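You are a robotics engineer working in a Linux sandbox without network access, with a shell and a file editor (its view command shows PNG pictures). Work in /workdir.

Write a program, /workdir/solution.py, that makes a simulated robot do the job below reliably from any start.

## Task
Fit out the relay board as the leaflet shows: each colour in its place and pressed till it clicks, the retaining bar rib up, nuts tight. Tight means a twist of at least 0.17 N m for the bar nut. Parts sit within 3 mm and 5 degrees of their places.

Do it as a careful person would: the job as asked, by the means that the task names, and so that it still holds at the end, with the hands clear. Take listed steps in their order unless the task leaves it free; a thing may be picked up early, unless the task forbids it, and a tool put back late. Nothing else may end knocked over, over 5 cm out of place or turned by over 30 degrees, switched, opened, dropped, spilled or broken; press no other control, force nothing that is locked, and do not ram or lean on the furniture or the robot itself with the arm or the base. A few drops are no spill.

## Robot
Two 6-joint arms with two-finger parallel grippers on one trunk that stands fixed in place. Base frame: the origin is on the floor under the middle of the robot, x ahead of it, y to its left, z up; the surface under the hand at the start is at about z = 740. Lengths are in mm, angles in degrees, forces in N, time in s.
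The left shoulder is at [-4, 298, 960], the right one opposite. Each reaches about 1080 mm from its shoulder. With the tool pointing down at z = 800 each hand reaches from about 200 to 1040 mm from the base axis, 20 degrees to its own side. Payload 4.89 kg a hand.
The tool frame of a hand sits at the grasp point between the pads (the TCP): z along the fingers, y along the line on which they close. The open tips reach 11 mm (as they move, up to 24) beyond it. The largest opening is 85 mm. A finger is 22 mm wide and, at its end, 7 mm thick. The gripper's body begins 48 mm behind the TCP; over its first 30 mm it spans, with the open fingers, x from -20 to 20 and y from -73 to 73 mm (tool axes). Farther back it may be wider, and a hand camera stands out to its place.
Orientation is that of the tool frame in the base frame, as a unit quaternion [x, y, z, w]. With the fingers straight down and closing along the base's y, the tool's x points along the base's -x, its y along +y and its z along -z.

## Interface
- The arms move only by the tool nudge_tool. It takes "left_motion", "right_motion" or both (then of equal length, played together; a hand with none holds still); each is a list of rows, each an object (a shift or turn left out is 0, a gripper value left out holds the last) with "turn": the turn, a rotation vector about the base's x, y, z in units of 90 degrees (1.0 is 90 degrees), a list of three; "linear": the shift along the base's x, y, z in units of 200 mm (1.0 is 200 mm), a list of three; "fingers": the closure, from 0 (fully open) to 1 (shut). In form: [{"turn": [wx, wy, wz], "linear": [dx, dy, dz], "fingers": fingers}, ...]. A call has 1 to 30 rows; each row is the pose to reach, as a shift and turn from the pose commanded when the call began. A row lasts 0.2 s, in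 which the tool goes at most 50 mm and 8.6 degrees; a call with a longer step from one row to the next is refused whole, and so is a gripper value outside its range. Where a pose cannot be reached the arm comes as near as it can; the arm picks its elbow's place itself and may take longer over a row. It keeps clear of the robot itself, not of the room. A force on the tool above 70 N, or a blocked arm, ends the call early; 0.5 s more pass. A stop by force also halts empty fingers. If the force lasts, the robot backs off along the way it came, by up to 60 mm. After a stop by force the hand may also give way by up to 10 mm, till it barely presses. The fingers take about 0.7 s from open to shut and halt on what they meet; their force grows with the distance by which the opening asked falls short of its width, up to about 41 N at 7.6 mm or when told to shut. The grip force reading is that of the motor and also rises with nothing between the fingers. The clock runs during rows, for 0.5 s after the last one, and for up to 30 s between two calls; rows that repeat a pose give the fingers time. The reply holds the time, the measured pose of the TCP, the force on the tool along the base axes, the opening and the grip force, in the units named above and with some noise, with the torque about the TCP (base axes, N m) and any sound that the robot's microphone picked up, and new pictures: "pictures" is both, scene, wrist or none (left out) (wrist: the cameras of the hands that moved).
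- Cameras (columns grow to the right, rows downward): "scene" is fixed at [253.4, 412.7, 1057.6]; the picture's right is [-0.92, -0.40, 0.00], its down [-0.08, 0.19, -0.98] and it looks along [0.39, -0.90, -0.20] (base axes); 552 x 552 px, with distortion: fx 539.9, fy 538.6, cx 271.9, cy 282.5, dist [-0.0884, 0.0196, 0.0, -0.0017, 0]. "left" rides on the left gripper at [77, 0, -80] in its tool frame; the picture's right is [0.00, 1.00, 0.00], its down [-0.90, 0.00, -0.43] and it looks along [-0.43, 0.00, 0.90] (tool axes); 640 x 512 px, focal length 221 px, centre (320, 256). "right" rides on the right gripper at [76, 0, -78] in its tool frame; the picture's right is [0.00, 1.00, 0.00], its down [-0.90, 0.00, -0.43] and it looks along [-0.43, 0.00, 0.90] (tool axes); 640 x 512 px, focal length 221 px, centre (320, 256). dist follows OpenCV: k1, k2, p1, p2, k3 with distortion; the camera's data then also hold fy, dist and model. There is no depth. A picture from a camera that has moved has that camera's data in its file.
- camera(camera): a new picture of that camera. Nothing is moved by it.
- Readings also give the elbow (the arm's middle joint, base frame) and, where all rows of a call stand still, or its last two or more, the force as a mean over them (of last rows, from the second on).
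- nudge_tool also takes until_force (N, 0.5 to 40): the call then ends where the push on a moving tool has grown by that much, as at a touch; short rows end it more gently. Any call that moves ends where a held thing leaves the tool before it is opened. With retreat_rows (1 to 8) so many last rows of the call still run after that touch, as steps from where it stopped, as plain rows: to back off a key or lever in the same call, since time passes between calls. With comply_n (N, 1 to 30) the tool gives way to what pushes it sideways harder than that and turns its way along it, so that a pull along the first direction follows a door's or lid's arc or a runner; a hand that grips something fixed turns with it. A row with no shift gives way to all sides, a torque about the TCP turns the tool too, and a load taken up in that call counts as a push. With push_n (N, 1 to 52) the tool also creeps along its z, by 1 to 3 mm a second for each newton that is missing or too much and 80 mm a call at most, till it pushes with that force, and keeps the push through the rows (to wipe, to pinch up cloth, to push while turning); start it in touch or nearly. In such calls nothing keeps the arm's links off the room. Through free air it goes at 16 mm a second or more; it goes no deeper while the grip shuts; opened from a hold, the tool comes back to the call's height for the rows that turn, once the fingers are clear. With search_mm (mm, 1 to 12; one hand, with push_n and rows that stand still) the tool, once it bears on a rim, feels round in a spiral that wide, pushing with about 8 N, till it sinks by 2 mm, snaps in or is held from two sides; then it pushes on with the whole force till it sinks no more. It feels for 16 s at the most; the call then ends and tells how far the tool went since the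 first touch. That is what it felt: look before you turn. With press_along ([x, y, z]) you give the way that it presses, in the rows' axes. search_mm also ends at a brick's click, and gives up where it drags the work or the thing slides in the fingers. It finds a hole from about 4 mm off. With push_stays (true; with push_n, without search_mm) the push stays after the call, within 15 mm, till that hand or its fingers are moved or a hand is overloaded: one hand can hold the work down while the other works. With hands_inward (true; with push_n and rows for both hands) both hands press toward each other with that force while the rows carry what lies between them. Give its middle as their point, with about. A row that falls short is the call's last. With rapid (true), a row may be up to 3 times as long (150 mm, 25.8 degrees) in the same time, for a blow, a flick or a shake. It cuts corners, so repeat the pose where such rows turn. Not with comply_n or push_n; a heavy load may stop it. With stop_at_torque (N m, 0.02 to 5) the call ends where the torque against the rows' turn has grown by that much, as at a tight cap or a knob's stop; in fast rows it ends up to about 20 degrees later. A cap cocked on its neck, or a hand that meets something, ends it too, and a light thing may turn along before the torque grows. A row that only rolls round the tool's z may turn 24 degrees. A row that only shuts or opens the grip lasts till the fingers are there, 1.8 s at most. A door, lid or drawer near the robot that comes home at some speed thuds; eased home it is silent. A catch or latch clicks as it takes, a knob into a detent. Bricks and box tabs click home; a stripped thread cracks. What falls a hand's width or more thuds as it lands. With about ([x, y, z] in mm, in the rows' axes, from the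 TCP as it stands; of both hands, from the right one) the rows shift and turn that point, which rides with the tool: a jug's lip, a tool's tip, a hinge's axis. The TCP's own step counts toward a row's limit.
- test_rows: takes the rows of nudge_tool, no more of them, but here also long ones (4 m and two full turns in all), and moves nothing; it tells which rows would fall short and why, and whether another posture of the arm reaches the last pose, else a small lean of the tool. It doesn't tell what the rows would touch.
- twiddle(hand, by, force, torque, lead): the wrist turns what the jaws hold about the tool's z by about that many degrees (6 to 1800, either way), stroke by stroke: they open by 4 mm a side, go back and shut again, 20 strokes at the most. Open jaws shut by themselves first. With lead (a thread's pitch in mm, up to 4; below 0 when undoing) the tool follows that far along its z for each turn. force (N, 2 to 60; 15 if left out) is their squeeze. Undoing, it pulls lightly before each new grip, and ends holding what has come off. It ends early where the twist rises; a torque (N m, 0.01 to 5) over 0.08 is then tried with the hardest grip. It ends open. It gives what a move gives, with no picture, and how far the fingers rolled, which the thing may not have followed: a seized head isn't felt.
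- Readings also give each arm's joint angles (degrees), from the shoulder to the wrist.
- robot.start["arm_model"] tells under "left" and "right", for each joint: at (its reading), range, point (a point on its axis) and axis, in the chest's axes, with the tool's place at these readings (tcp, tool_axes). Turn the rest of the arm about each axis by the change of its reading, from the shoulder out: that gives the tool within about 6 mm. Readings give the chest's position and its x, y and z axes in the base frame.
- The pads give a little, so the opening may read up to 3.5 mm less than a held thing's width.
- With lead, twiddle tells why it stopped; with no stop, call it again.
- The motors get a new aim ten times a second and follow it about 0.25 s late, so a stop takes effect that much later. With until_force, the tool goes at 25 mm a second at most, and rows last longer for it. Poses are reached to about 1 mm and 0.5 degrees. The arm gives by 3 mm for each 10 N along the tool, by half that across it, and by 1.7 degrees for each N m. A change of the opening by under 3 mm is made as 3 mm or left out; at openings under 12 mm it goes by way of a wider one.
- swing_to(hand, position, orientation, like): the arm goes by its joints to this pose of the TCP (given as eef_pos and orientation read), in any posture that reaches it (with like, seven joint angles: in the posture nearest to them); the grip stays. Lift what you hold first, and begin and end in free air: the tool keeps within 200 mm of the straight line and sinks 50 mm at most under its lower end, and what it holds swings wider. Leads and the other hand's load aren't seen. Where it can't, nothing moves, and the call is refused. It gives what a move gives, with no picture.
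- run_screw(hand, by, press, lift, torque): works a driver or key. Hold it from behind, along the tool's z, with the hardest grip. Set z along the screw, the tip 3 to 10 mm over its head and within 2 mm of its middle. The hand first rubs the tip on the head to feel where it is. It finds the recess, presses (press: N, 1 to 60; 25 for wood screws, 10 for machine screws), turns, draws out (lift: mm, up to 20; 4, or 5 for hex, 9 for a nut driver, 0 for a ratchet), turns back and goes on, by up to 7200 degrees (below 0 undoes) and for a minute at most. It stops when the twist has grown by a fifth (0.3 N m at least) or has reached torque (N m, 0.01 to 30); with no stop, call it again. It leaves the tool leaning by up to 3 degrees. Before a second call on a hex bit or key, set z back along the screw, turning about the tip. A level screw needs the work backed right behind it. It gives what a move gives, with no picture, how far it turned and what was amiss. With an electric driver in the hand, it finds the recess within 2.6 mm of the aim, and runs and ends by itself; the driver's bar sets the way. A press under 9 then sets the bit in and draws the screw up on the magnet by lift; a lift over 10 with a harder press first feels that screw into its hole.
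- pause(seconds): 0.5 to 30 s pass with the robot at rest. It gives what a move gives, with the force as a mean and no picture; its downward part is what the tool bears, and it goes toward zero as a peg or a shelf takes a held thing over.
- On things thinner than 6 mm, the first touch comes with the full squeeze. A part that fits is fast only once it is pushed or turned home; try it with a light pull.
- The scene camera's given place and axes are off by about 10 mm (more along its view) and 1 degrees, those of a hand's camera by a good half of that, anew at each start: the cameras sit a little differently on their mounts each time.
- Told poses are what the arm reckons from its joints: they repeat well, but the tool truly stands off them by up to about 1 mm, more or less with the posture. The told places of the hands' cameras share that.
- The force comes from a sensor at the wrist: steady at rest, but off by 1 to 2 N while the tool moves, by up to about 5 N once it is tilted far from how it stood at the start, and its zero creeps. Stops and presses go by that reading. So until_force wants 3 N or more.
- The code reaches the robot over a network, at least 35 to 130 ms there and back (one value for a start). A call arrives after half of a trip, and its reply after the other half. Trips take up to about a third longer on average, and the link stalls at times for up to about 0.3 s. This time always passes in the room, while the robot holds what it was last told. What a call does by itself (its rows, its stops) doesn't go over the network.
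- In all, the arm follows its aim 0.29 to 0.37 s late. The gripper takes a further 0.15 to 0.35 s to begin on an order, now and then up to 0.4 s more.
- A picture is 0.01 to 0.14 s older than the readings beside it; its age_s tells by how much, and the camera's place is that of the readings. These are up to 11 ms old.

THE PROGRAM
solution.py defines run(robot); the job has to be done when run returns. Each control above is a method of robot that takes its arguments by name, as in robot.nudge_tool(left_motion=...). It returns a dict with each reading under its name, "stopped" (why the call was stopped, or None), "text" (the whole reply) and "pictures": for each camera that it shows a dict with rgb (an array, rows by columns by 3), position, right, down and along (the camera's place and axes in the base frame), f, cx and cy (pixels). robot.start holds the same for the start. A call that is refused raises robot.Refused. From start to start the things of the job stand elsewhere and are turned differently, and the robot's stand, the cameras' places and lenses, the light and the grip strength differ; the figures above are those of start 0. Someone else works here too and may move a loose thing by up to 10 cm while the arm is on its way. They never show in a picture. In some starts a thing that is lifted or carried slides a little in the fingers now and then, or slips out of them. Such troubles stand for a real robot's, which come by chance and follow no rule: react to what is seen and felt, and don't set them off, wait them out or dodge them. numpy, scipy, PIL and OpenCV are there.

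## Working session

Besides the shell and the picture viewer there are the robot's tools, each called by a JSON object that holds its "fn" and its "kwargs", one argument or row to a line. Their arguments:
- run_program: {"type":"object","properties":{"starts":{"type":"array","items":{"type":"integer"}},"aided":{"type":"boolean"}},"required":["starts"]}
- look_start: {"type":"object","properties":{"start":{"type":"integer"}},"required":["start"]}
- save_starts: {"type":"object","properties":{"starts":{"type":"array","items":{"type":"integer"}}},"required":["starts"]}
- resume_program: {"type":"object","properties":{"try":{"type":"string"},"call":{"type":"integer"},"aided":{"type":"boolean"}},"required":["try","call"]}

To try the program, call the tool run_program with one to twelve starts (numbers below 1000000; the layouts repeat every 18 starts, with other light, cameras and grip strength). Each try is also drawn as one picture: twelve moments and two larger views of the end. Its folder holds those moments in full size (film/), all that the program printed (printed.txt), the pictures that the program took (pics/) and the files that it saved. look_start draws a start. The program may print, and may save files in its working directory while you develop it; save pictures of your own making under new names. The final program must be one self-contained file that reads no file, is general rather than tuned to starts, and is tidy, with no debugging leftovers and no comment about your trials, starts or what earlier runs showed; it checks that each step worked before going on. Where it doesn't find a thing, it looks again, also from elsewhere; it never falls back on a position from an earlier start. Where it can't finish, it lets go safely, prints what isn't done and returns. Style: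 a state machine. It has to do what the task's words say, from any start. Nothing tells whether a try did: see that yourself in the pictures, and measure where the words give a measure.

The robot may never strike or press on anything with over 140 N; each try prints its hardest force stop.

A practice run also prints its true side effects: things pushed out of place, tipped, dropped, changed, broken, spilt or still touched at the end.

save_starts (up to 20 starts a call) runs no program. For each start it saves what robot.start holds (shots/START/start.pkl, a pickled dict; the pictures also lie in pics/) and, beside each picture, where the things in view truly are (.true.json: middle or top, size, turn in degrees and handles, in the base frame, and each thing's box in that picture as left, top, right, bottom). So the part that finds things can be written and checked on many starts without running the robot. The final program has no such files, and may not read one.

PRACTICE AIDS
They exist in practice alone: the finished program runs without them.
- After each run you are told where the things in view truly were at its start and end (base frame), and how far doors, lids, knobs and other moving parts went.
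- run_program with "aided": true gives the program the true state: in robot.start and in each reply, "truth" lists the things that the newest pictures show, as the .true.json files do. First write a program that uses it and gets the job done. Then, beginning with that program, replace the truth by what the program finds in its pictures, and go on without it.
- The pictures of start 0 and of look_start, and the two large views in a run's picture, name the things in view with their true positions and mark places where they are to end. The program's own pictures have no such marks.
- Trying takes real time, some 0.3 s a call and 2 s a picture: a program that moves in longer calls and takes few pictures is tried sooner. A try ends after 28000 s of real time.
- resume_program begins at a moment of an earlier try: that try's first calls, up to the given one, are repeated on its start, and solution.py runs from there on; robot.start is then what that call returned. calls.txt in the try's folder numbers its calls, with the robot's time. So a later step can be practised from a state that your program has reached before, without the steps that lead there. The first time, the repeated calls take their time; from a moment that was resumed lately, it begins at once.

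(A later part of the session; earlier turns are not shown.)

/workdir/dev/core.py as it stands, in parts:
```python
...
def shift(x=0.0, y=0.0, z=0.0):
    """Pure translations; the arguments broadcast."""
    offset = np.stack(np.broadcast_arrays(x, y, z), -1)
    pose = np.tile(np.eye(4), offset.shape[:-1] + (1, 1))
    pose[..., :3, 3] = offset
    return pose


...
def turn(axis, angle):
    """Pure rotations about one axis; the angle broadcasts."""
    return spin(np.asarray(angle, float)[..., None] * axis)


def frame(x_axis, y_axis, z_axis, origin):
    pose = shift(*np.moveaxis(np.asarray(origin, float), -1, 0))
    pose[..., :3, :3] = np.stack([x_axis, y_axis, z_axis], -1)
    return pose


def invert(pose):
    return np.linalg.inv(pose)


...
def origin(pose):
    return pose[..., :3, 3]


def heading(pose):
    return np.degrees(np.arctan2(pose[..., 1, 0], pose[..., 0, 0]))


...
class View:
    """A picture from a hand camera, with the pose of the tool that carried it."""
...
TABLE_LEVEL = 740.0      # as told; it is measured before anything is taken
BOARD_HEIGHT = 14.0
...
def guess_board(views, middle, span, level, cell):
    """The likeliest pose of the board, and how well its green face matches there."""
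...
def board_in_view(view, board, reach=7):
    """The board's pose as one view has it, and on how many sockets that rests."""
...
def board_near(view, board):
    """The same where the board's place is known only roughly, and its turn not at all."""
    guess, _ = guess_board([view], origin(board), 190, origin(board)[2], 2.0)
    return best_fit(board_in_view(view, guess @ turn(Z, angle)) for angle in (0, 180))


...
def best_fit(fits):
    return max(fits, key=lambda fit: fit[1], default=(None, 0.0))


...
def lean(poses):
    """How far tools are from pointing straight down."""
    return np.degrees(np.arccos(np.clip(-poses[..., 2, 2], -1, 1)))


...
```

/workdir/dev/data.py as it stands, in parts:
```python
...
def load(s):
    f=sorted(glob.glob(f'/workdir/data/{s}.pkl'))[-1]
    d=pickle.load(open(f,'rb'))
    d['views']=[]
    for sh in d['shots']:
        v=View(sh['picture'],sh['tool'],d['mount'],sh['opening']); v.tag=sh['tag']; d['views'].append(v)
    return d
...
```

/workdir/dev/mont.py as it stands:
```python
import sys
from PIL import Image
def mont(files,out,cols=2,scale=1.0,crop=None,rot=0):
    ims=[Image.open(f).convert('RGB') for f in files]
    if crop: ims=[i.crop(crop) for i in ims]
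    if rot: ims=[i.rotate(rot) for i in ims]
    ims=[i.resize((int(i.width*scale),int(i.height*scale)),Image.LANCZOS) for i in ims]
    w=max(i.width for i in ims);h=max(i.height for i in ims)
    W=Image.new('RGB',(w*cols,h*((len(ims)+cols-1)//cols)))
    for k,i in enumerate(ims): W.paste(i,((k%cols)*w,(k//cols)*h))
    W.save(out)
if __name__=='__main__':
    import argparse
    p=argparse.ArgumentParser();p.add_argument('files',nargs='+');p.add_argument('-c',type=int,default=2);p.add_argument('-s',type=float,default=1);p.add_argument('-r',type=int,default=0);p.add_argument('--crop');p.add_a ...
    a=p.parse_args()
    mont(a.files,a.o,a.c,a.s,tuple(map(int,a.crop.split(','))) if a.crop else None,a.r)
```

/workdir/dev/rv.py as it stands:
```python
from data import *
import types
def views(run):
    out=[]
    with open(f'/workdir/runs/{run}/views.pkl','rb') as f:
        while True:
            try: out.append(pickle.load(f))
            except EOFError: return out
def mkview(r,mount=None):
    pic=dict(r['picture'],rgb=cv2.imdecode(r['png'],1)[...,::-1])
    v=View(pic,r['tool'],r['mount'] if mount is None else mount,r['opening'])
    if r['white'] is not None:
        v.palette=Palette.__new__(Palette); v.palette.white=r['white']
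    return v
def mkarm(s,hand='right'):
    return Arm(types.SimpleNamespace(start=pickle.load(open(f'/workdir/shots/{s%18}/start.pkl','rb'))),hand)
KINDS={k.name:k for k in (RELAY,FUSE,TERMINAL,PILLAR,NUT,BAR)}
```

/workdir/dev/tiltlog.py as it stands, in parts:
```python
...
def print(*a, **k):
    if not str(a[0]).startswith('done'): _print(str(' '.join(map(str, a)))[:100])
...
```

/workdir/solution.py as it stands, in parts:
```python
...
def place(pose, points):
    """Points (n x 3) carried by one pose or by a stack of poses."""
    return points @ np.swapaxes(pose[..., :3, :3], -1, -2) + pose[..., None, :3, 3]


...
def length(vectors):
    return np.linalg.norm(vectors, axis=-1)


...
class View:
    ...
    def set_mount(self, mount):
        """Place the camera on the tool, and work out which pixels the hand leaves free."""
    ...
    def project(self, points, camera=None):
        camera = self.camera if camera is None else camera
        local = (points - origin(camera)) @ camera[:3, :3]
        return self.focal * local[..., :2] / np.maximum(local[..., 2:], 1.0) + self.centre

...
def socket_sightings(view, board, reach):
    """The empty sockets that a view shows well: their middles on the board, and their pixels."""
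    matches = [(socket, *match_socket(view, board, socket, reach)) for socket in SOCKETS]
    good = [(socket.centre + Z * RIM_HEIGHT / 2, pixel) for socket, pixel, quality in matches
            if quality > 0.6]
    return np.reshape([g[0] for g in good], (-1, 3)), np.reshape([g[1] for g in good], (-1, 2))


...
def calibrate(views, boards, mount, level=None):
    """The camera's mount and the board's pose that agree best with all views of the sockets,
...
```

View /workdir/runs/051_start399/film.png

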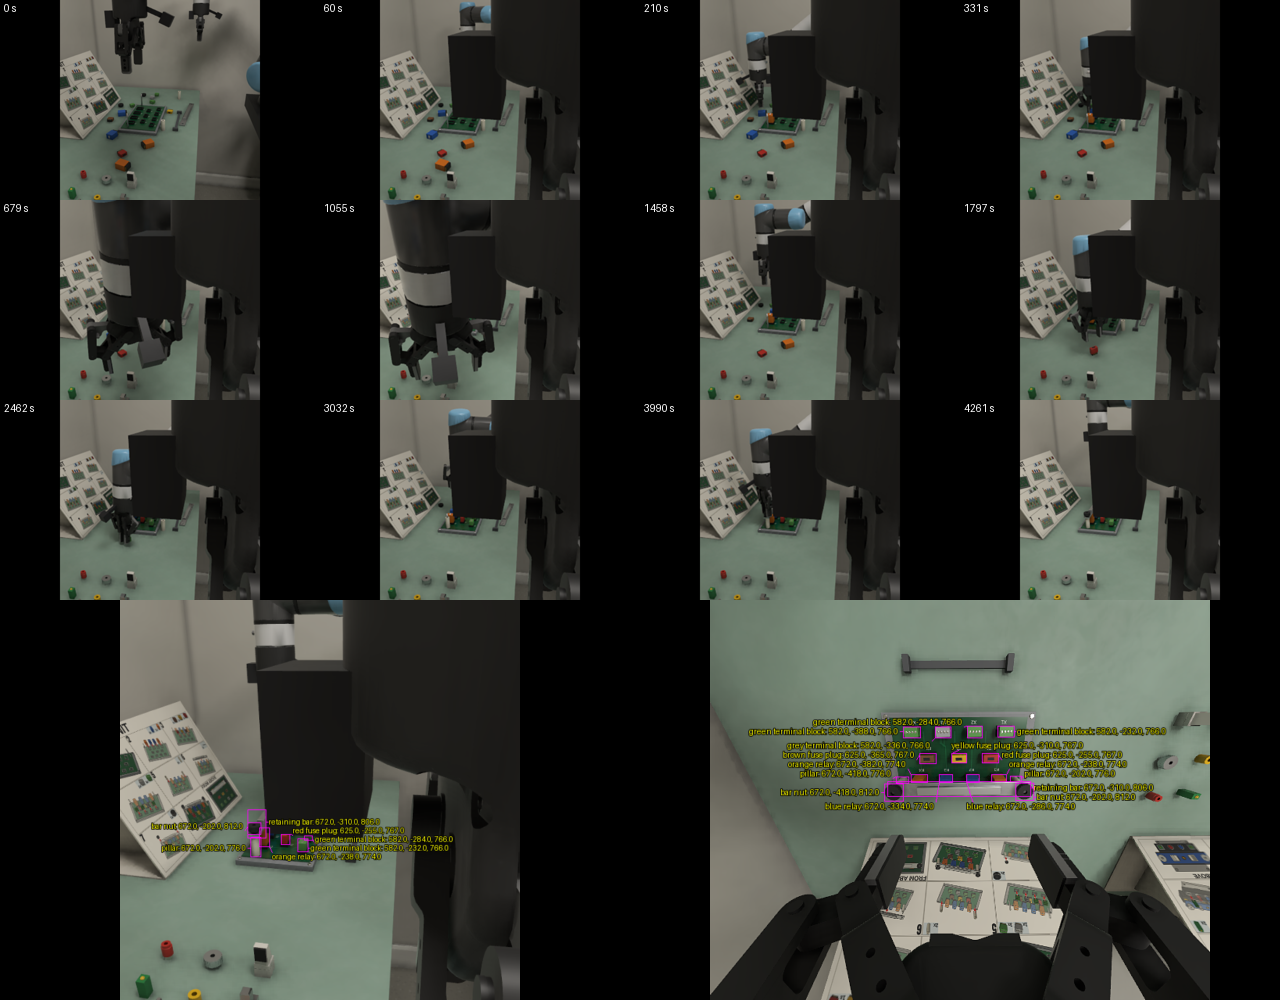

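```bash
cd /workdir; P=runs/051_start399/pics; dev/py dev/mont.py $P/134_right.png $P/157_right.png $P/165_right.png $P/173_right.png $P/184_right.png $P/193_right.png $P/204_right.png $P/222_right.png $P/343_right.png -c 3 -s 0.8 -o /tmp/m.png; cat dev/py; cat dev/cal3.py | head -50; sed -n '/^def socket_sightings/,/^def calibrate/p' solution.py; sed -n '/^def socket_match/,/^def socket_sightings/p' solution.py | head -60
```

```text
#!/bin/bash
OMP_NUM_THREADS=1 OPENBLAS_NUM_THREADS=1 PYTHONPATH=/workdir/dev:$PYTHONPATH exec python3 "$@"
from rv import *
for run in sys.argv[1:]:
    R=views(run); V0=[r for r in R if r['state']=='confirm_board'][-1]; C=[r for r in R if r['state']=='calibrate_camera']
    b0=C[0]['board']; vs=[mkview(V0)]; bs=[b0]; ns=[]
    for r in C:
        v=mkview(r); b,n=best_fit([board_near(v,b0),board_in_view(v,b0,24)]); ns.append((n,round(length(origin(b)-origin(b0)))))
        if n>=4 and length(turn_between(b,b0))<5: vs.append(v); bs.append(b)
    sides=np.array([v.tool[:2,1] for v in vs])
    m,b=calibrate(vs,bs,V0['mount'])
    last=R[-1]
    print(run,ns,round((sides@sides.T).min(),2),origin(m),origin(b),'| was',origin(last['mount']),origin(last['board']),flush=True)
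def socket_sightings(view, board, reach):
    """The empty sockets that a view shows well: their middles on the board, and their pixels."""
    matches = [(socket, *match_socket(view, board, socket, reach)) for socket in SOCKETS]
    good = [(socket.centre + Z * RIM_HEIGHT / 2, pixel) for socket, pixel, quality in matches
            if quality > 0.6]
    return np.reshape([g[0] for g in good], (-1, 3)), np.reshape([g[1] for g in good], (-1, 2))


def board_in_view(view, board, reach=7):
    """The board's pose as one view has it, and on how many sockets that rests."""
    for reach in (reach, 3):
        points, pixels = socket_sightings(view, board, reach)
        if len(points) < 4:
            return board, 0

        def moved(change, start=board):
            return start @ shift(*change[:3]) @ turn(Z, change[3])

        fit = least_squares(lambda c: (view.project(place(moved(c), points)) - pixels).ravel(),
                            np.zeros(4), loss='cauchy', f_scale=0.7)
        board = moved(fit.x)
    return board, int((length(fit.fun.reshape(-1, 2)) < 1.5).sum())


def board_near(view, board):
    """The same where the board's place is known only roughly, and its turn not at all."""
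    guess, _ = guess_board([view], origin(board), 190, origin(board)[2], 2.0)
    return best_fit(board_in_view(view, guess @ turn(Z, angle)) for angle in (0, 180))


def calibrate(views, boards, mount, level=None):
```

View /tmp/m.png

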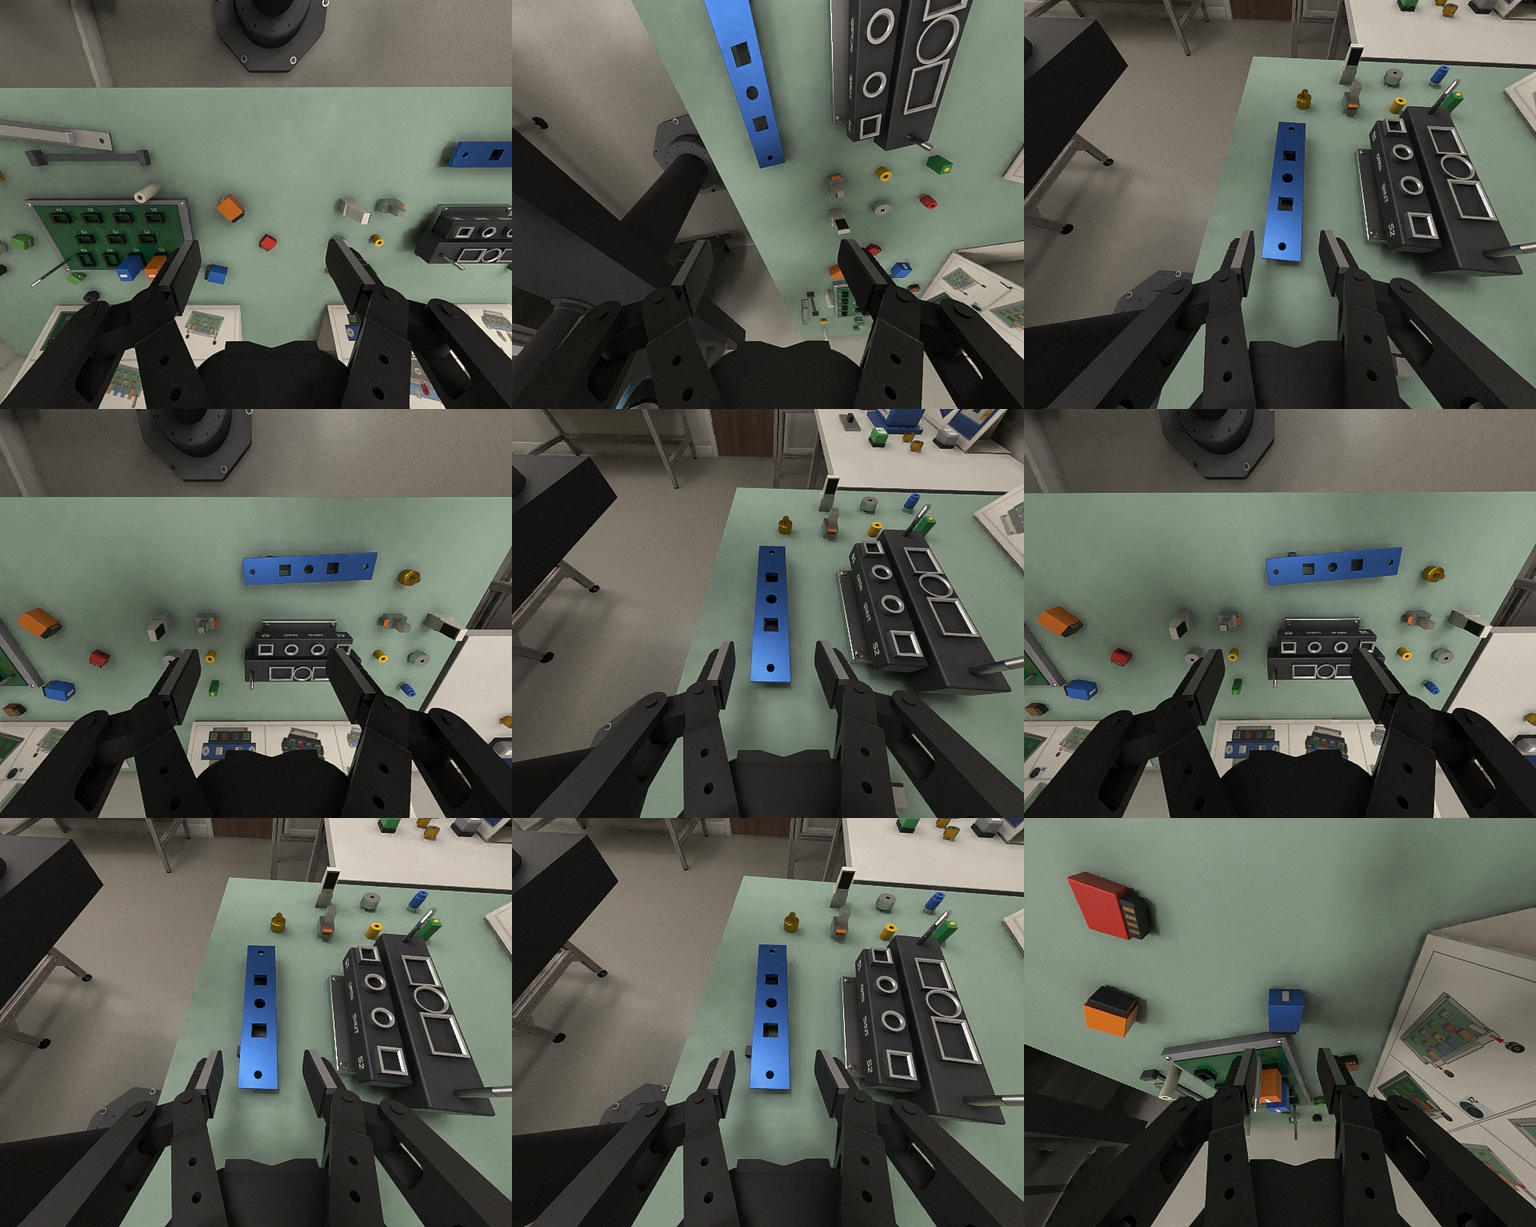

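```bash
cd /workdir; cat > dev/t55.py <<'EOF'
import sys, json, glob, os, time
from core import *
from PIL import Image
np.set_printoptions(precision=2, suppress=True, linewidth=200)
def pic(run, n, hand='right'):
    p = json.load(open(f'/workdir/runs/{run}/pics/{n:03d}_{hand}.json'))
    p['rgb'] = np.asarray(Image.open(f'/workdir/runs/{run}/pics/{n:03d}_{hand}.png').convert('RGB'))
    return p
def cam(p):
    c = frame(*[np.array(p[k], float) for k in ('right', 'down', 'along', 'position')])
    c[:3, :3] = Rotation.from_matrix(c[:3, :3]).as_matrix(); return c
def numbers(run, hand='right'):
    return sorted(int(os.path.basename(f).split('_')[0]) for f in glob.glob(f'/workdir/runs/{run}/pics/*_{hand}.png'))
TOLD = shift(76, 0, -78) @ frame(np.array([0, 1., 0]), np.array([-.9026, 0, -.4305]), np.array([-.4305, 0, .9026]), np.zeros(3))
def mk(run, n, mount=TOLD, opening=85, hand='right'):
    p = pic(run, n, hand); v = View(p, cam(p) @ invert(TOLD), mount, opening); v.n = n; return v
if __name__ == '__main__':
    run = '051_start399'
    print(cam(pic(run, 0)))
    ns = [n for n in numbers(run) if 0 < n <= 24]
    ov = [mk(run, 0)]
    b, m = guess_board(ov, (650, 0), 750, TABLE_LEVEL + BOARD_HEIGHT, 5.0); print('guess', origin(b), heading(b), m)
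    b = b @ turn(Z, 180 * (b[:3, 0] @ origin(b) < 0))
    for n in ns:
        v = mk(run, n)
        bb, s = best_fit([board_near(v, b), board_in_view(v, b, 24)])
        if n == ns[0]: b = bb
        print(n, origin(v.tool), f'yaw {heading(v.tool):.0f} lean {lean(v.tool):.0f}', '->', origin(bb), f'{heading(bb):.2f}', s)
EOF
dev/py dev/t55.py; head -30 runs/051_start399/calls.txt | tr '\n' ';'; sed -n '/^class Bench/,/^OUTLOOKS/p' solution.py
```

```text
[[  -0.      0.9     0.43  334.6 ]
 [   1.      0.      0.   -544.6 ]
 [  -0.      0.43   -0.9  1150.  ]
 [   0.      0.      0.      1.  ]]
guess [ 635. -305.  754.] 0.0 0.7123187780380249
2 [ 659.64 -314.36  931.04] yaw -180 lean 0 -> [ 633.87 -307.24  753.  ] 0.68 11
4 [ 633.14 -299.97  881.02] yaw 105 lean 20 -> [ 635.82 -313.12  753.6 ] 0.16 10
5 [ 608.26 -333.61  875.99] yaw 45 lean 0 -> [ 630.88 -316.18  752.82] 0.64 7
7 [ 621.59 -307.48  881.  ] yaw 180 lean 22 -> [ 633.64 -306.8   753.51] 0.60 11
9 [ 709.59 -306.83  855.99] yaw 180 lean 20 -> [ 632.09 -306.95  752.69] 0.44 9
10 [ 630.54 -316.    880.82] yaw -105 lean 20 -> [ 625.83 -307.26  754.61] -0.17 9
12 [ 608.   -282.42  875.67] yaw -45 lean 0 -> [ 624.26 -312.05  752.95] 0.61 6
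13 [ 521.27 -308.53  934.67] yaw -180 lean 0 -> [ 632.7  -305.78  754.76] 0.42 11
15 [514.23 -58.02 934.53] yaw -180 lean 0 -> [ 633.71 -304.04  755.93] 0.24 8
16 [653.61 -35.   933.91] yaw 180 lean 0 -> [ 634.96 -305.61  753.92] 0.21 9
18 [750.31 -50.03 935.09] yaw -180 lean 10 -> [ 633.87 -307.24  753.  ] 0.00 0
19 [ 766.97 -301.29  935.32] yaw -180 lean 10 -> [ 634.72 -308.26  752.46] 0.53 4
21 [ 764.62 -550.78  934.79] yaw -180 lean 10 -> [ 631.87 -305.24  753.  ] 0.00 0
22 [ 668.35 -574.23  935.14] yaw 180 lean 1 -> [ 631.75 -306.1   750.58] 0.42 10
24 [ 528.12 -557.98  933.72] yaw 180 lean 0 -> [ 631.73 -305.73  752.48] 0.66 9
1 3.5 s nudge_tool;2 6.9 s nudge_tool;3 11.8 s nudge_tool;4 16.5 s nudge_tool;5 23.2 s nudge_tool;6 27.3 s nudge_tool;7 32.2 s nudge_tool;8 37.0 s nudge_tool;9 44.3 s nudge_tool;10 47.3 s nudge_tool;11 49.8 s nudge_tool;12 52.1 s nudge_tool;13 55.0 s nudge_tool;14 57.8 s nudge_tool;15 60.1 s nudge_tool;16 62.6 s nudge_tool;17 71.2 s nudge_tool;18 74.1 s nudge_tool;19 78.6 s nudge_tool;20 80.3 s nudge_tool;21 115.5 s nudge_tool;22 117.7 s nudge_tool;23 119.8 s nudge_tool;24 123.9 s nudge_tool;25 125.6 s nudge_tool;26 127.8 s nudge_tool;27 133.4 s nudge_tool;28 136.8 s nudge_tool;29 139.7 s nudge_tool;30 143.6 s nudge_tool;class Bench:
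    """What is known of the board, the table and the parts, and the moves that rely on it."""

    def __init__(self, arm, board):
        self.arm, self.board = arm, board
        self.palette = self.map = self.held = None
        self.parts = []
        self.clutter = np.zeros(MAP_SIZE, bool)      # where things stand that are no parts
        self.touched = np.zeros(MAP_SIZE, bool)      # where the fingers have met something

    @property
    def table(self):
        return self.board @ shift(z=-BOARD_HEIGHT)

    @property
    def level(self):
        return origin(self.table)[2]

    @property
    def resting(self):
        return [part for part in self.parts if part is not self.held]

    @property
    def loose(self):
        return [part for part in self.resting if not part.fitted]

    # the map

    def outline(self, part, margin):
        return footprint(place(invert(self.table) @ part.pose, part.kind.shape.corners), margin)

    def around(self, spot, radius):
        return footprint(place(invert(self.table), spot + circle(radius)))

    def known_heights(self, without=()):
        """The heights of the board and of the parts."""
        heights = np.zeros(MAP_SIZE, np.int16)
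        paint(heights, BOARD_SHAPE, shift(z=BOARD_HEIGHT))
        for part in self.resting:
            if part not in without:
                paint(heights, part.kind.shape, invert(self.table) @ part.pose)
        return heights

    def other_heights(self):
        """The heights of everything else, less the slivers that known things hide from view."""
        covered = footprint(rectangle(*BOARD_HALF), 3)
        for part in self.resting:
            covered |= self.outline(part, 3)
        heights = np.minimum(self.map.heights, self.map.ceiling) * ~covered
        fringe = cv2.dilate(covered.astype(np.uint8), disc(12)) > 0
        coarse, fine = (cv2.morphologyEx(heights, cv2.MORPH_OPEN, disc(radius)) for radius in (4, 2))
        return np.select([self.touched, fringe], [heights, coarse], fine)

    def space(self, without=()):
        """The room for the arm, perhaps as if some parts were not there."""
        if self.map is None:
            return blind_space(self.board, self.arm)
        heights = np.maximum(self.other_heights(), self.known_heights(without))
        return Space(self.table, heights, self.map.walls, self.map.open_top)

    def ground(self):
        """What a fallen part may lie on: the table, the board and the fitted parts."""
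        heights = np.zeros(MAP_SIZE, np.int16)
        paint(heights, SLAB, shift(z=BOARD_HEIGHT))
        for part in self.parts:
            if part.fitted:
                paint(heights, part.kind.shape, invert(self.table) @ part.pose)
        return Space(self.table, cv2.erode(heights, disc(2)), self.map.walls)

    def planner(self, part, without=()):
        return Planner(self.arm, self.space([part, *without]), part.kind)

    def draw_map(self, views):
        self.palette = Palette(views, self.board)
        self.map = TableMap(self.table)
        self.notice(*views)
        self.map.find_bounds()

    def notice(self, *views):
        """Take views into the map."""
        known = self.known_heights()
        for view in views:
            view.palette = self.palette
            if self.map is not None and self.held is None:
                self.map.update(view, known)

    def notice_touch(self):
        """Take into the map that the fingers have met something, until it is seen not to be so.
        A second touch in the same place rules that grip out."""
        if (self.touched & self.around(origin(self.arm.pose), 1)).any():
            self.arm.missed.append(self.arm.pose)
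        self.touched |= self.around(origin(self.arm.pose), 55)
        for tip, _ in finger_solids(self.arm.opening)[::2]:
            corners = place(invert(self.table) @ self.arm.pose, tip)
            under = footprint(corners, 2)
            self.map.heights[under] = np.maximum(self.map.heights[under], corners[:, 2].min() + 2)

    # the parts

    def missing(self):
        """How many parts of each kind and colour are not accounted for."""
        return (collections.Counter((step.kind, step.colour) for step in leaflet())
                - collections.Counter((part.kind, part.colour) for part in self.parts))

    def vacant(self, where):
        """Those cells of the map in which a missing part could lie."""
        where = where & self.map.open_top & ~self.clutter
        for part in self.loose:
            where &= ~self.outline(part, 1)
        return where

    def enrol(self, part, where):
        """Take a part into the list if it lies in those cells of the map."""
        if (self.around(part.middle, 1) & where).any():
            self.parts.append(part)

    def take_stock(self, views):
        """Find the bar, and the parts that rest flat on the table."""
        where = ~footprint(rectangle(*BOARD_HALF))
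        self.retrieve(views, BAR, 'metal', self.map.open_top, 0.0)
        for (kind, colour), count in self.missing().items():
            if kind is not BAR:
                vacant = self.vacant(where)
                for pose in find_flat(views, self.table, kind, colour, vacant, count):
                    self.enrol(Part(kind, colour, pose, flat=True), vacant)
        if not self.missing():
            self.clutter = cv2.dilate(self.other_heights(), disc(3)) > 0

    def retrieve(self, views, kind, colour, where, doubt):
        """Look through views for a part, however it lies, and tell whether it was found."""
        if not views:
            return False
        count, ground = len(self.parts), self.ground()
        self.screen(views, colour)
        if kind is BAR:
            where = self.map.open_top
            pose, rating = find_bar(views, ground, where)
        else:
            where = self.vacant(where)
            pose, rating = find_stray(views, ground, kind, colour, where)
        if rating > kind.rating - doubt:
            self.enrol(Part(kind, colour, pose), where)
        return len(self.parts) > count

    def screen(self, views, colour, subject=None):
        """Let views know which fixed things stand in the way, or have the colour that is sought."""
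        things = [(part.kind.shape, part.pose, part.colour == colour)
                  for part in self.parts if part.fitted and part is not subject]
        for view in views:
            view.hide_behind(things + [(FRAME, self.board, True)] * (colour == 'metal'))
        return views

    def forget(self, part):
        """Strike off a part that is not where it was; its place counts as taken till seen bare."""
        if part is self.held:
            self.held = None
        else:
            paint(self.map.heights, part.kind.shape, invert(self.table) @ part.pose)
        self.parts.remove(part)

    def pick_up(self, part):
        near = self.outline(part, 12)
        self.map.heights[near] = self.other_heights()[near]
        self.held = part

    def put_down(self, pose):
        part, self.held = self.held, None
        part.pose, part.flat, part.views = pose, False, []

    # moves

    def go(self, pose, opening=None, load=None, look=True):
        """Go to a pose by a free way, and look from there."""
        openings = {round(self.arm.opening), round(opening or self.arm.opening)}
        way = route(self.arm, self.space(), self.arm.pose, pose, openings, load)
        if way is None:
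            raise Trouble('there is no free way')
        view = self.arm.follow(way, opening, look)
        if look:
            self.notice(view)
        return view

    def look_at(self, target, distance, yaw=0.0, pitch=0.0):
        """A view of a place, from about the given side of the board, as a list of one or none."""
        arm, space = self.arm, self.space()
        poses, distances, yaws, pitches, rolls = viewpoints(
            arm, target, distance + np.array([0, 50, 110]), np.arange(-180.0, 180, 15),
            pitch + np.array([0, 10, 20, 30, 45]), (0, 15, -15, 30, -30))
        costs = (abs(pitches - pitch) + abs(rolls) + abs(wrap(yaws - yaw - heading(self.board))) / 4
                 + (distances - distance) / 2)
        for k in admitted(costs, lambda some: space.admits(arm, poses[some], FULL_OPENING, 12), 6):
            if route(arm, space, arm.pose, poses[k], {round(arm.opening), FULL_OPENING}) is not None:
                return [self.go(poses[k], FULL_OPENING)]
        return []

    def look_round(self, target, distance):
        """Views of a place from three sides."""
        return [view for yaw, pitch in ((0, 0), (75, 15), (-75, 15))
                for view in self.look_at(target, distance, yaw, pitch)]

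    def look_over(self, yaw=0.0):
        """Views of the table all round the board."""
        spots = ((-130, 0), (-130, 250), (10, 270), (140, 250), (150, 0), (140, -250), (10, -270),
                 (-130, -250))
        return [view for x, y in spots for view in self.look_at(
            origin(self.table @ shift(x, y)), 280, yaw, 10 * (x > 100))]


# --------------------------------------------------------------------------- the state machine

OUTLOOKS = ((25, 0), (20, 25), (20, -25), (35, 0), (5, 0))   # pitch and yaw to seek the board with
```

```bash
cd /workdir; sed -n '/^class Match/,/^def ramp_never/p' solution.py | sed -n 1,330p
```

```text
class Match:
    """Rates poses of a part against one view, by edges and by colours.  What is visible is
    worked out once, so the poses must be near the one that is given."""

    # What the part's colour, and any colour but the table's, count for: round the part, on its
    # other solids and on its own.
    COLOUR_WEIGHTS = np.array([[-1.0, -0.4], [-0.5, 1.0], [1.0, 0.0]])

    def __init__(self, view, kind, colour, pose):
        self.view, self.maps, self.tones = view, view.part_maps(colour), view.tones()
        shape = kind.shape
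        eye = place(invert(pose), view.eye[None])[0]
        points, along = shape.visible_edges(eye)
        seen = view.sees(place(pose, points))
        self.edges = points[seen]
        run = (view.project(place(pose, self.edges + along[seen]))
               - view.project(place(pose, self.edges)))
        self.across = 0.8 * unit(run)[:, ::-1] * [1, -1]
        self.edge_weights = length(run) / max(length(run).sum(), 1e-9)

        ahead = unit(shape.middle - eye)
        first = unit(np.cross(ahead, np.eye(3)[abs(ahead).argmin()] if kind is not BAR else X))
        axes = np.array([first, np.cross(ahead, first)])
        flat = (shape.corners - eye) @ axes.T * (
            length(shape.middle - eye) / ((shape.corners - eye) @ ahead))[:, None]
        steps = [np.arange(low - 5, high + 5, 2.2) for low, high in zip(flat.min(0), flat.max(0))]
        points = shape.middle + np.stack(grid(*steps), -1) @ axes
        depth, solid = shape.cast(eye, points)
        hit = np.isfinite(depth)
        points[hit] = eye + (points[hit] - eye) * depth[hit, None]
        near = ndimage.binary_dilation(hit.reshape(len(steps[0]), -1), iterations=2).ravel()
        seen = near & view.sees(place(pose, points))
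        self.share = (hit & seen).sum() / hit.sum()
        if kind is BAR:          # where it mirrors the table, its colour tells nothing
            seen &= ~hit | (shape.mirrored(eye, points, solid) @ pose[2, :3] > 0)
        self.points = points[seen]
        role = (1 * hit + (hit & shape.own[solid]))[seen]
        self.weights = self.COLOUR_WEIGHTS[role].ravel() / max((role > 0).sum(), 1)

    def edge_strength(self, poses):
        pixels = self.view.project(place(poses, self.edges))
        step = length(sample(self.tones, pixels + self.across)
                      - sample(self.tones, pixels - self.across))
        return step / (step + 0.1) @ self.edge_weights

    def colour_fit(self, poses):
        values = sample(self.maps, self.view.project(place(poses, self.points)))
        return values.reshape(poses.shape[:-2] + (-1,)) @ self.weights

    def __call__(self, poses):
        return self.edge_strength(poses) + 0.7 * self.colour_fit(poses)


def rate(matches, poses):
    """The mean rating of poses over several views, each by how much of the part it shows."""
    return sum(match.share * match(poses) for match in matches) / max(
        sum(match.share for match in matches), 0.3)


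def refine(views, kind, colour, pose, spread, axes=np.eye(4), rounds=9, ground=None):
    """Search round a pose for the best one that rests on the ground, if that is given.  The
    spread tells how far to shift along the given axes and to turn about them."""
    random = np.random.default_rng(0)
    free = np.flatnonzero(spread)
    pivot = shift(*kind.middle(pose) - origin(axes)) @ axes
    count = 30 + 25 * len(free)
    prop = 17 if kind is BAR else 8      # how high something that is not in the ground may hold it up

    def moved(values):
        change = np.zeros(values.shape[:-1] + (6,))
        change[..., free] = values
        return pivot @ shift(*change.T[:3]) @ spin(change[..., 3:]) @ invert(pivot) @ pose

    def merit(poses):
        gap = 0.0 if ground is None else ground.clearance(place(poses, kind.shape.probes))
        return rate(matches, poses) - 0.1 * np.maximum(-gap, 0) - 0.3 * ramp(gap - prop, 0, 20)

    mean, cover = np.zeros(len(free)), np.diag(np.square(spread)[free]).astype(float)
    for step in range(rounds):
        if step % 3 == 0:
            matches = [Match(view, kind, colour, moved(mean)) for view in views]
        values = np.vstack([mean, random.multivariate_normal(mean, cover, count)])
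        best = values[np.argsort(-merit(moved(values)))[:count // 7]]
        cover = 0.25 * cover + 0.75 * (best - mean).T @ (best - mean) / len(best)
        mean = best.mean(0)
    return moved(mean), float(merit(moved(mean)))


def best_fit(fits):
    return max(fits, key=lambda fit: fit[1], default=(None, 0.0))


def flat_guesses(views, kind, colour, spot):
    """Poses of a part that rests flat near a spot, the best rated first."""
    x, y = grid(*[np.arange(-6.0, 7, 2)] * 2)
    guesses = []
    for rest, period in kind.rests:
        for yaw in np.arange(0, max(period, 1), 15):
            pose = shift(*spot) @ turn(Z, yaw) @ rest
            ratings = rate([Match(view, kind, colour, pose) for view in views], shift(x, y) @ pose)
            best = ratings.argmax()
            guesses.append((shift(x[best], y[best]) @ pose, ratings[best]))
    return [pose for pose, _ in sorted(guesses, key=lambda guess: -guess[1])]


def refine_flat(views, kind, colour, pose, distance, angle, rounds=9):
    """Refine the pose of a part that rests flat."""
    turning = 0 if kind.round and abs(pose[2, 2]) > 0.9 else angle
    return refine(views, kind, colour, pose, (distance, distance, 0, 0, 0, turning), rounds=rounds)


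def refine_freely(views, kind, colour, pose, distance, angle, ground, rounds=9):
    """Refine the pose of a part that may lie at any slant."""
    angles = (angle, angle / 6, angle / 6) if kind is BAR else (angle, angle, angle * (not kind.round))
    return refine(views, kind, colour, pose, (distance,) * 3 + angles, pose, rounds, ground)


def fit_flat(views, kind, colour, spot):
    """The best pose of a part that rests flat near a spot, and its rating."""
    pose, _ = best_fit(refine_flat(views[:2], kind, colour, guess, 1.5, 6, 4)
                       for guess in flat_guesses(views[:2], kind, colour, spot)[:5])
    return refine_flat(views, kind, colour, pose, 0.8, 2, 6)


def fit_freely(views, kind, colour, spot, ground):
    """The best pose of a part that lies anyhow on the ground near a spot, and its rating."""
    guesses = [guess for level in ground.levels_near(spot)
               for guess in flat_guesses(views[:3], kind, colour, np.r_[spot[:2], level])[:6]]
    pose, _ = best_fit(refine_freely(views[:3], kind, colour, guess, 3, 13, ground)
                       for guess in guesses)
    return refine_freely(views, kind, colour, pose, 1, 4, ground)


# ------------------------------------------------------------------------------- the table top
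# Maps have cells of 1 mm.  Their frame is the board's, lowered to the table.

MAP_LOW = np.array([-420, -560])
MAP_SIZE = np.array([920, 1360])
CELL = 3                 # of the coarse maps
COARSE = np.moveaxis(np.indices(MAP_SIZE), 0, -1)[::CELL, ::CELL] + MAP_LOW
UNSEEN = 270
LEAFLET_SLOPE = 1.8
LEVELS = (0, 3, 6, 10, 14, 18, 22, 27, 32, 38, 45, 52, 60, 70, 82, 96, 115, 140, 170, 210)


def footprint(points, margin=0):
    """The cells under the hull of some points."""
    cells = np.zeros(MAP_SIZE, np.uint8)
    fill_hull(cells, (points[:, :2] - MAP_LOW)[:, ::-1], 1)
    return cv2.dilate(cells, disc(margin)) > 0


def paint(heights, shape, pose):
    """Raise a map to the top of a shape."""
    corners = place(pose, shape.corners)[:, :2]
    low = np.clip(np.floor(corners.min(0)).astype(int) - MAP_LOW, 0, MAP_SIZE - 1)
    high = np.clip(np.ceil(corners.max(0)).astype(int) - MAP_LOW, 0, MAP_SIZE - 1) + 1
    x, y = grid(*[np.arange(a, b) for a, b in zip(low, high)])
    far = 1e6
    eye = np.r_[corners.mean(0), far]
    depth = shape.cast(place(invert(pose), eye[None])[0],
                       place(invert(pose), np.c_[x + MAP_LOW[0], y + MAP_LOW[1], 0 * x]))[0]
    heights[x, y] = np.maximum(heights[x, y], np.clip(np.round(far * (1 - depth)), 0, UNSEEN))


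class TableMap:
    """How high things on the table can be at the most: nothing stands where a camera has seen
    through to the bare table."""

    def __init__(self, table):
        self.table = table
        self.heights = np.full(MAP_SIZE, UNSEEN, np.int16)
        self.bare = np.zeros(MAP_SIZE, bool)

    def homography(self, view, level):
        """From the map's columns and rows at a level to a view's pixels."""
        lens = np.array([[view.focal, 0, view.centre[0], 0], [0, view.focal, view.centre[1], 0],
                         [0, 0, 1, 0]])
        cells = np.array([[0, 1, MAP_LOW[0]], [1, 0, MAP_LOW[1]], [0, 0, level], [0, 0, 1]])
        return lens @ invert(view.camera) @ self.table @ cells

    def to_map(self, view, mask, level):
        return cv2.warpPerspective(mask, self.homography(view, level), tuple(MAP_SIZE[::-1]),
                                   flags=cv2.INTER_NEAREST | cv2.WARP_INVERSE_MAP) > 0

    def update(self, view, known):
        """Lower the map where a view shows bare table, and raise it where the view shows
        something that neither the map nor the known heights account for."""
        height = view.eye[2] - origin(self.table)[2]
        levels = [level for level in LEVELS if level < height - 25]
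        usable = (view.free > 0.99) & (-view.rays[..., 2] > max(height / 480, 0.4))
        table = view.likeness('table')
        clear = cv2.medianBlur((usable & (table > 0.85)).astype(np.uint8), 3)
        patches = ndimage.label(cv2.morphologyEx(clear, cv2.MORPH_OPEN, disc(1)))[0]
        clear = ((patches > 0) & (np.bincount(patches.ravel())[patches] > 1500)).astype(np.uint8)
        for level in levels[::-1]:
            seen = self.to_map(view, clear, level)
            self.heights[seen & (self.heights > level)] = level
        self.bare |= seen
        standing = np.maximum(self.heights, known)
        hidden = np.zeros_like(clear)
        for level in levels:
            hidden |= cv2.warpPerspective((standing > level).astype(np.uint8),
                                          self.homography(view, level), clear.shape[::-1],
                                          flags=cv2.INTER_NEAREST)
        new = usable & (table < 0.2) & (cv2.dilate(hidden, disc(4)) == 0)
        new = cv2.morphologyEx(new.astype(np.uint8), cv2.MORPH_OPEN, disc(3))
        for level in levels if new.any() else ():
            if 0 < level <= PILLAR.size[2]:
                self.heights[self.to_map(view, new, level) & (self.heights < level)] = level

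    def find_bounds(self):
        """Work out the table's front edge, the walls beside it and the foot of the leaflets."""
        x, y = (np.arange(size) + low for size, low in zip(MAP_SIZE, MAP_LOW))
        self.front = x[self.bare.sum(1) > 100][0]
        rows = self.bare[(x > self.front) & (x < 150)]
        right, left = y[rows.argmax(1)], y[::-1][rows[:, ::-1].argmax(1)]
        self.walls = tuple(
            np.median(edge) + 12 * side if np.percentile(abs(edge - np.median(edge)), 70) < 3
            else 5000.0 * side for edge, side in ((right, -1), (left, 1)))
        covered = ~ndimage.maximum_filter1d(self.bare, 61, axis=0, origin=-30) & (x > 120)[:, None]
        foot = ndimage.median_filter(x[covered.argmax(0)], 101)
        self.ceiling = np.where(x[:, None] > foot, 8 + LEAFLET_SLOPE * (x[:, None] - foot), UNSEEN)
        inside = (y > np.median(right)) & (y < np.median(left))
        self.open_top = (x[:, None] > self.front) & (x[:, None] < foot) & inside
        beside = (y < self.walls[0] + 16) | (y > self.walls[1] - 16)
        self.ceiling[(x[:, None] < self.front + 3) | beside] = 0
        self.ceiling = np.minimum(self.ceiling, UNSEEN).astype(np.int16)


def evidence(views, table, colour, levels):
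    """Coarse maps of how much the views agree on a colour at each of some levels."""
    layers = []
    for level in levels:
        points = place(table, np.dstack([COARSE, np.full(COARSE.shape[:2], level)]))
        total, seen = 0.0, (520.0 / 200) ** -4
        for view in views:
            weight = view.sees(points) * (length(points - view.eye) / 200) ** -4
            total = total + weight * sample(view.likeness(colour), view.project(points))
            seen = seen + weight
        layers.append(total / seen)
    return np.array(layers, np.float32)


def spots_in(found, reach):
    """Yields the middles of the blobs in a coarse map with their strength, the strongest first."""
    while True:
        strength = found.max()
        near = length(COARSE - COARSE.reshape(-1, 2)[found.argmax()]) < reach
        if strength < 0.25:
            return
        spot = COARSE[near & (found > 0.7 * strength)].mean(0)
        found[near] = 0
        yield np.r_[spot, 0.0], strength


def views_of(views, point, count, radius=22.0):
    """The views that show a place best, and from different sides."""
    ring = point + circle(radius, sides=6)
    ranks = {view: length(view.eye - point) + 0.5 * length((view.eye - point)[:2])
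             + 300 * (1 - view.sees(ring).mean()) for view in views if view.sees(point[None])[0]}
    chosen = []
    while ranks and len(chosen) < count:
        chosen.append(min(ranks, key=ranks.get))
        del ranks[chosen[-1]]
        for view in ranks:
            ranks[view] += 100 * (unit(view.eye - point) @ unit(chosen[-1].eye - point) > 0.97)
    return chosen


def blobs(found, where):
    """What stands out in a coarse map in blobs of a part's size, in those cells of the map."""
    wide = cv2.morphologyEx(found, cv2.MORPH_OPEN, np.ones((1, 66 // CELL)))
    return (cv2.GaussianBlur(found, (0, 0), 4 / CELL) - wide) * where[::CELL, ::CELL]


def find_flat(views, table, kind, colour, where, count):
    """The poses of up to so many parts of a kind that rest flat on the table."""
    top = place(kind.rests[0 if kind.round else 1][0], kind.shape.corners)[:, 2].max()
    found = blobs(evidence(views, table, colour, (11, top - 2)).max(0), where)
    fits = []
    for spot, strength in itertools.islice(spots_in(found, kind.shape.radius), count + 7):
        if len(fits) >= count and strength < 0.6:
            break
        spot = origin(table @ shift(*spot))
        best = views_of(views, spot + Z * top / 2, 3)
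        pose, rating = fit_flat(best, kind, colour, spot) if best else (None, 0.0)
        if rating > kind.rating:
            fits.append((pose, rating))
            found[footprint(place(invert(table) @ pose, kind.shape.corners), 8)[::CELL, ::CELL]] = 0
    poses = []
    for pose, _ in sorted(fits, key=lambda fit: -fit[1]):
        if all(length(kind.middle(pose) - kind.middle(other)) > 14 for other in poses):
            poses.append(pose)
    return poses[:count]


def find_stray(views, ground, kind, colour, where):
    """The likeliest pose of a part that may have fallen onto anything, and its rating."""
    levels = np.arange(10, 80, 8)
    above = levels[:, None, None] - ground.heights[::CELL, ::CELL]
    layers = evidence(views, ground.table, colour, levels) * ((above > 5) & (above < 30))
    fits = []
    for spot, _ in itertools.islice(spots_in(blobs(layers.max(0), where), kind.shape.radius), 6):
        spot = origin(ground.table @ shift(*spot))
        best = views_of(views, np.r_[spot[:2], ground.levels_near(spot)[-1] + 15], 3)
        pose, rating = fit_freely(best, kind, colour, spot, ground) if best else (None, 0.0)
        if rating > 0 and where[ground.cells(kind.middle(pose)[None])[1]]:
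            fits.append((pose, rating))
        if best_fit(fits)[1] > kind.rating:
            break
    return best_fit(fits)


def find_bar(views, ground, where):
    """The bar's pose and its rating.  It may rest at a slant, or rolled onto an edge."""
    half, fits = 45, []
    for level in (9, 30, 52):
        found = evidence(views, ground.table, 'metal', (level + 1, level + 13)).max(0)
        best, best_angle = np.zeros(found.shape), np.zeros(found.shape)
        for angle in np.arange(0.0, 180, 2):
            pattern = np.zeros((2 * half + 1,) * 2, np.float32)
            for outline, value in ((rectangle(130, 26), -0.4), (rectangle(118, 12), 1.0)):
                fill_hull(pattern, place(turn(Z, angle), outline)[:, 1::-1] / CELL + half, value)
            match = cv2.filter2D(found, -1, pattern / (pattern > 0).sum()) * where[::CELL, ::CELL]
            best_angle[match > best] = angle
            best = np.maximum(best, match)
        for _ in range(3):
            peak = np.unravel_index(best.argmax(), best.shape)
            if best[peak] < 0.2 or best_fit(fits)[1] > BAR.rating:
```

```bash
cd /workdir; cat > dev/t56.py <<'EOF'
from t55 import *
def calib(run, hand='right', verbose=False):
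    ns = [n for n in numbers(run, hand) if 0 < n <= 40]
    return ns
run = '051_start399'
b = shift(633, -307, 754)
vs, bs = [], []
for n in (2, 4, 5, 7, 9, 10, 12):
    v = mk(run, n); bb, s = best_fit([board_near(v, b), board_in_view(v, b, 24)])
    if n == 2: b = bb
    vs.append(v); bs.append(bb)
m, b = calibrate(vs, bs, TOLD)
def show(tag, m, b):
    d = invert(TOLD) @ m
    print(tag, 'mount', origin(m), 'turn in tool axes', Rotation.from_matrix(m[:3, :3] @ TOLD[:3, :3].T).as_rotvec(degrees=True), 'board', origin(b), f'{heading(b):.2f}')
show('first', m, b)
vs += [mk(run, n, m) for n in (13, 15, 16, 18, 19, 21, 22, 24)]
for level in (None, 754.0, 753.0):
    for v in vs: v.set_mount(m)
    m2, b2 = calibrate(vs, [b] * len(vs), m, level); show(f'second {level}', m2, b2)
    for v in vs:
        p, px = socket_sightings(v, b2, 3)
        e = v.project(place(b2, p)) - px if len(p) else np.zeros((1, 2))
        if level == 754: print('   ', v.n, len(p), e.mean(0), f'{length(e).mean():.2f}')
import pickle; pickle.dump((m2, b2), open('/tmp/cal399.pkl', 'wb'))
EOF
dev/py dev/t56.py; P=runs/051_start399/pics; ls $P/*.png | xargs -n1 basename | sed 's/_right.png//' | sort -n | tr '\n' ' ' | cut -c700-; sed -n '/^def match_socket/,/^def socket_sightings/p' solution.py; dev/py dev/mont.py $P/002_right.png $P/004_right.png $P/009_right.png $P/131_right.png $P/133_right.png $P/135_right.png -c 3 -s 0.8 -o /tmp/m.png
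```

```text
first mount [ 76.08  -6.37 -80.74] turn in tool axes [-0.25  0.78 -1.13] board [ 630.1  -311.37  754.41] 1.51
second None mount [ 76.09  -6.37 -80.72] turn in tool axes [-0.25  0.78 -1.11] board [ 630.1  -311.37  754.39] 1.49
second 754.0 mount [ 76.8   -5.02 -80.46] turn in tool axes [-0.17  0.63  0.36] board [ 629.99 -311.3   754.04] 0.03
    2 11 [ 0.29 -0.31] 0.75
    4 10 [-0.48  0.1 ] 0.58
    5 8 [ 0.19 -0.01] 0.69
    7 11 [ 0.04 -0.39] 0.57
    9 10 [0.46 0.5 ] 1.13
    10 10 [-0.15 -0.04] 0.80
    12 7 [-0.02 -0.44] 0.88
    13 11 [-0.08  0.01] 0.25
    15 9 [-0.02  0.23] 0.28
    16 10 [0.01 0.24] 0.46
    18 2 [-0.6   0.08] 0.61
    19 4 [ 0.86 -0.87] 1.24
    21 2 [-0.5  -0.05] 1.64
    22 10 [-0.23  0.26] 0.46
    24 9 [-0.12  0.29] 0.36
second 753.0 mount [ 77.1   -5.01 -79.5 ] turn in tool axes [-0.16  0.58  0.36] board [ 630.   -311.34  753.11] 0.02
492 493 494 495 497 498 509 510 511 512 532 533 534 535 536 538 549 569 570 581 591 611 612 613 614 615 616 617 618 619 620 621 622 623 624 625 626 638 649 657 658 659 660 661 662 663 674 675 676 677 687 688 689 690 700 701 702 703 727 728 738 748 772 773 774 775 776 777 778 779 780 781 782 783 784 785 786 787 799 818 819 830 831 832 833 834 835 836 837 838 839 840 841 844 845 846 847 848 849 850 851 852 853 854 855 856 857 858 869 870 871 872 873 874 886 887 888 889 909 910 911 912 934 935 937 938 960 961 962 963 985 986 987 988 1011 1012 1013 1014 1036 1037 1038 1039 1056 1057 1058 1059 1060 1061 1068 1069 1070 1071 1072 1073 1074 1089 1090 1100 1115 1116 
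def match_socket(view, board, socket, reach):
    """The pixel of an empty socket's middle, and how well the picture matches there."""
    pose, fine = board @ shift(*socket.centre), 6
    inner = np.subtract(socket.half, RIM_WIDTH)
    rings = [place(pose, rectangle(*half, z)) for half in (socket.half, inner)
             for z in (-RIM_REFLECTION, RIM_HEIGHT)]
    pixels = view.project(np.array(rings))
    low = np.floor(pixels.min((0, 1))).astype(int) - 3
    size = np.ceil(pixels.max((0, 1))).astype(int) + 4 - low
    window = (slice(low[1] - reach, low[1] + size[1] + reach),
              slice(low[0] - reach, low[0] + size[0] + reach))
    if (low < reach).any() or (low + size + reach > view.free.shape[::-1]).any() \
            or view.free[window].min() < 1:
        return None, 0.0
    outer_foot, outer_top, inner_foot, inner_top = (pixels - low + 0.5) * fine - 0.5
    pattern = np.ones(size[::-1] * fine, np.float32)
    for first, second, shade in ((outer_foot, outer_top, 0.0), (inner_foot, inner_top, 0.0),
                                 (outer_top, inner_top, 0.4)):
        for k in range(4):
            fill_hull(pattern, np.array([first[k - 1], first[k], second[k], second[k - 1]]), shade)
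    pattern = cv2.GaussianBlur(cv2.resize(pattern, size, interpolation=cv2.INTER_AREA), (0, 0), 1.2)
    match = cv2.matchTemplate(np.float32(view.pixels[window][..., 1]), pattern, cv2.TM_CCOEFF_NORMED)
    row, column = np.unravel_index(match.argmax(), match.shape)
    if not (0 < row < 2 * reach and 0 < column < 2 * reach):
        return None, 0.0
    peak = [at + 0.5 * (before - after) / (before - 2 * top + after) for at, (before, top, after)
            in ((column, match[row, column - 1:column + 2]), (row, match[row - 1:row + 2, column]))]
    return view.project(origin(pose) + Z * RIM_HEIGHT / 2) + peak - reach, match.max()


def socket_sightings(view, board, reach):
```

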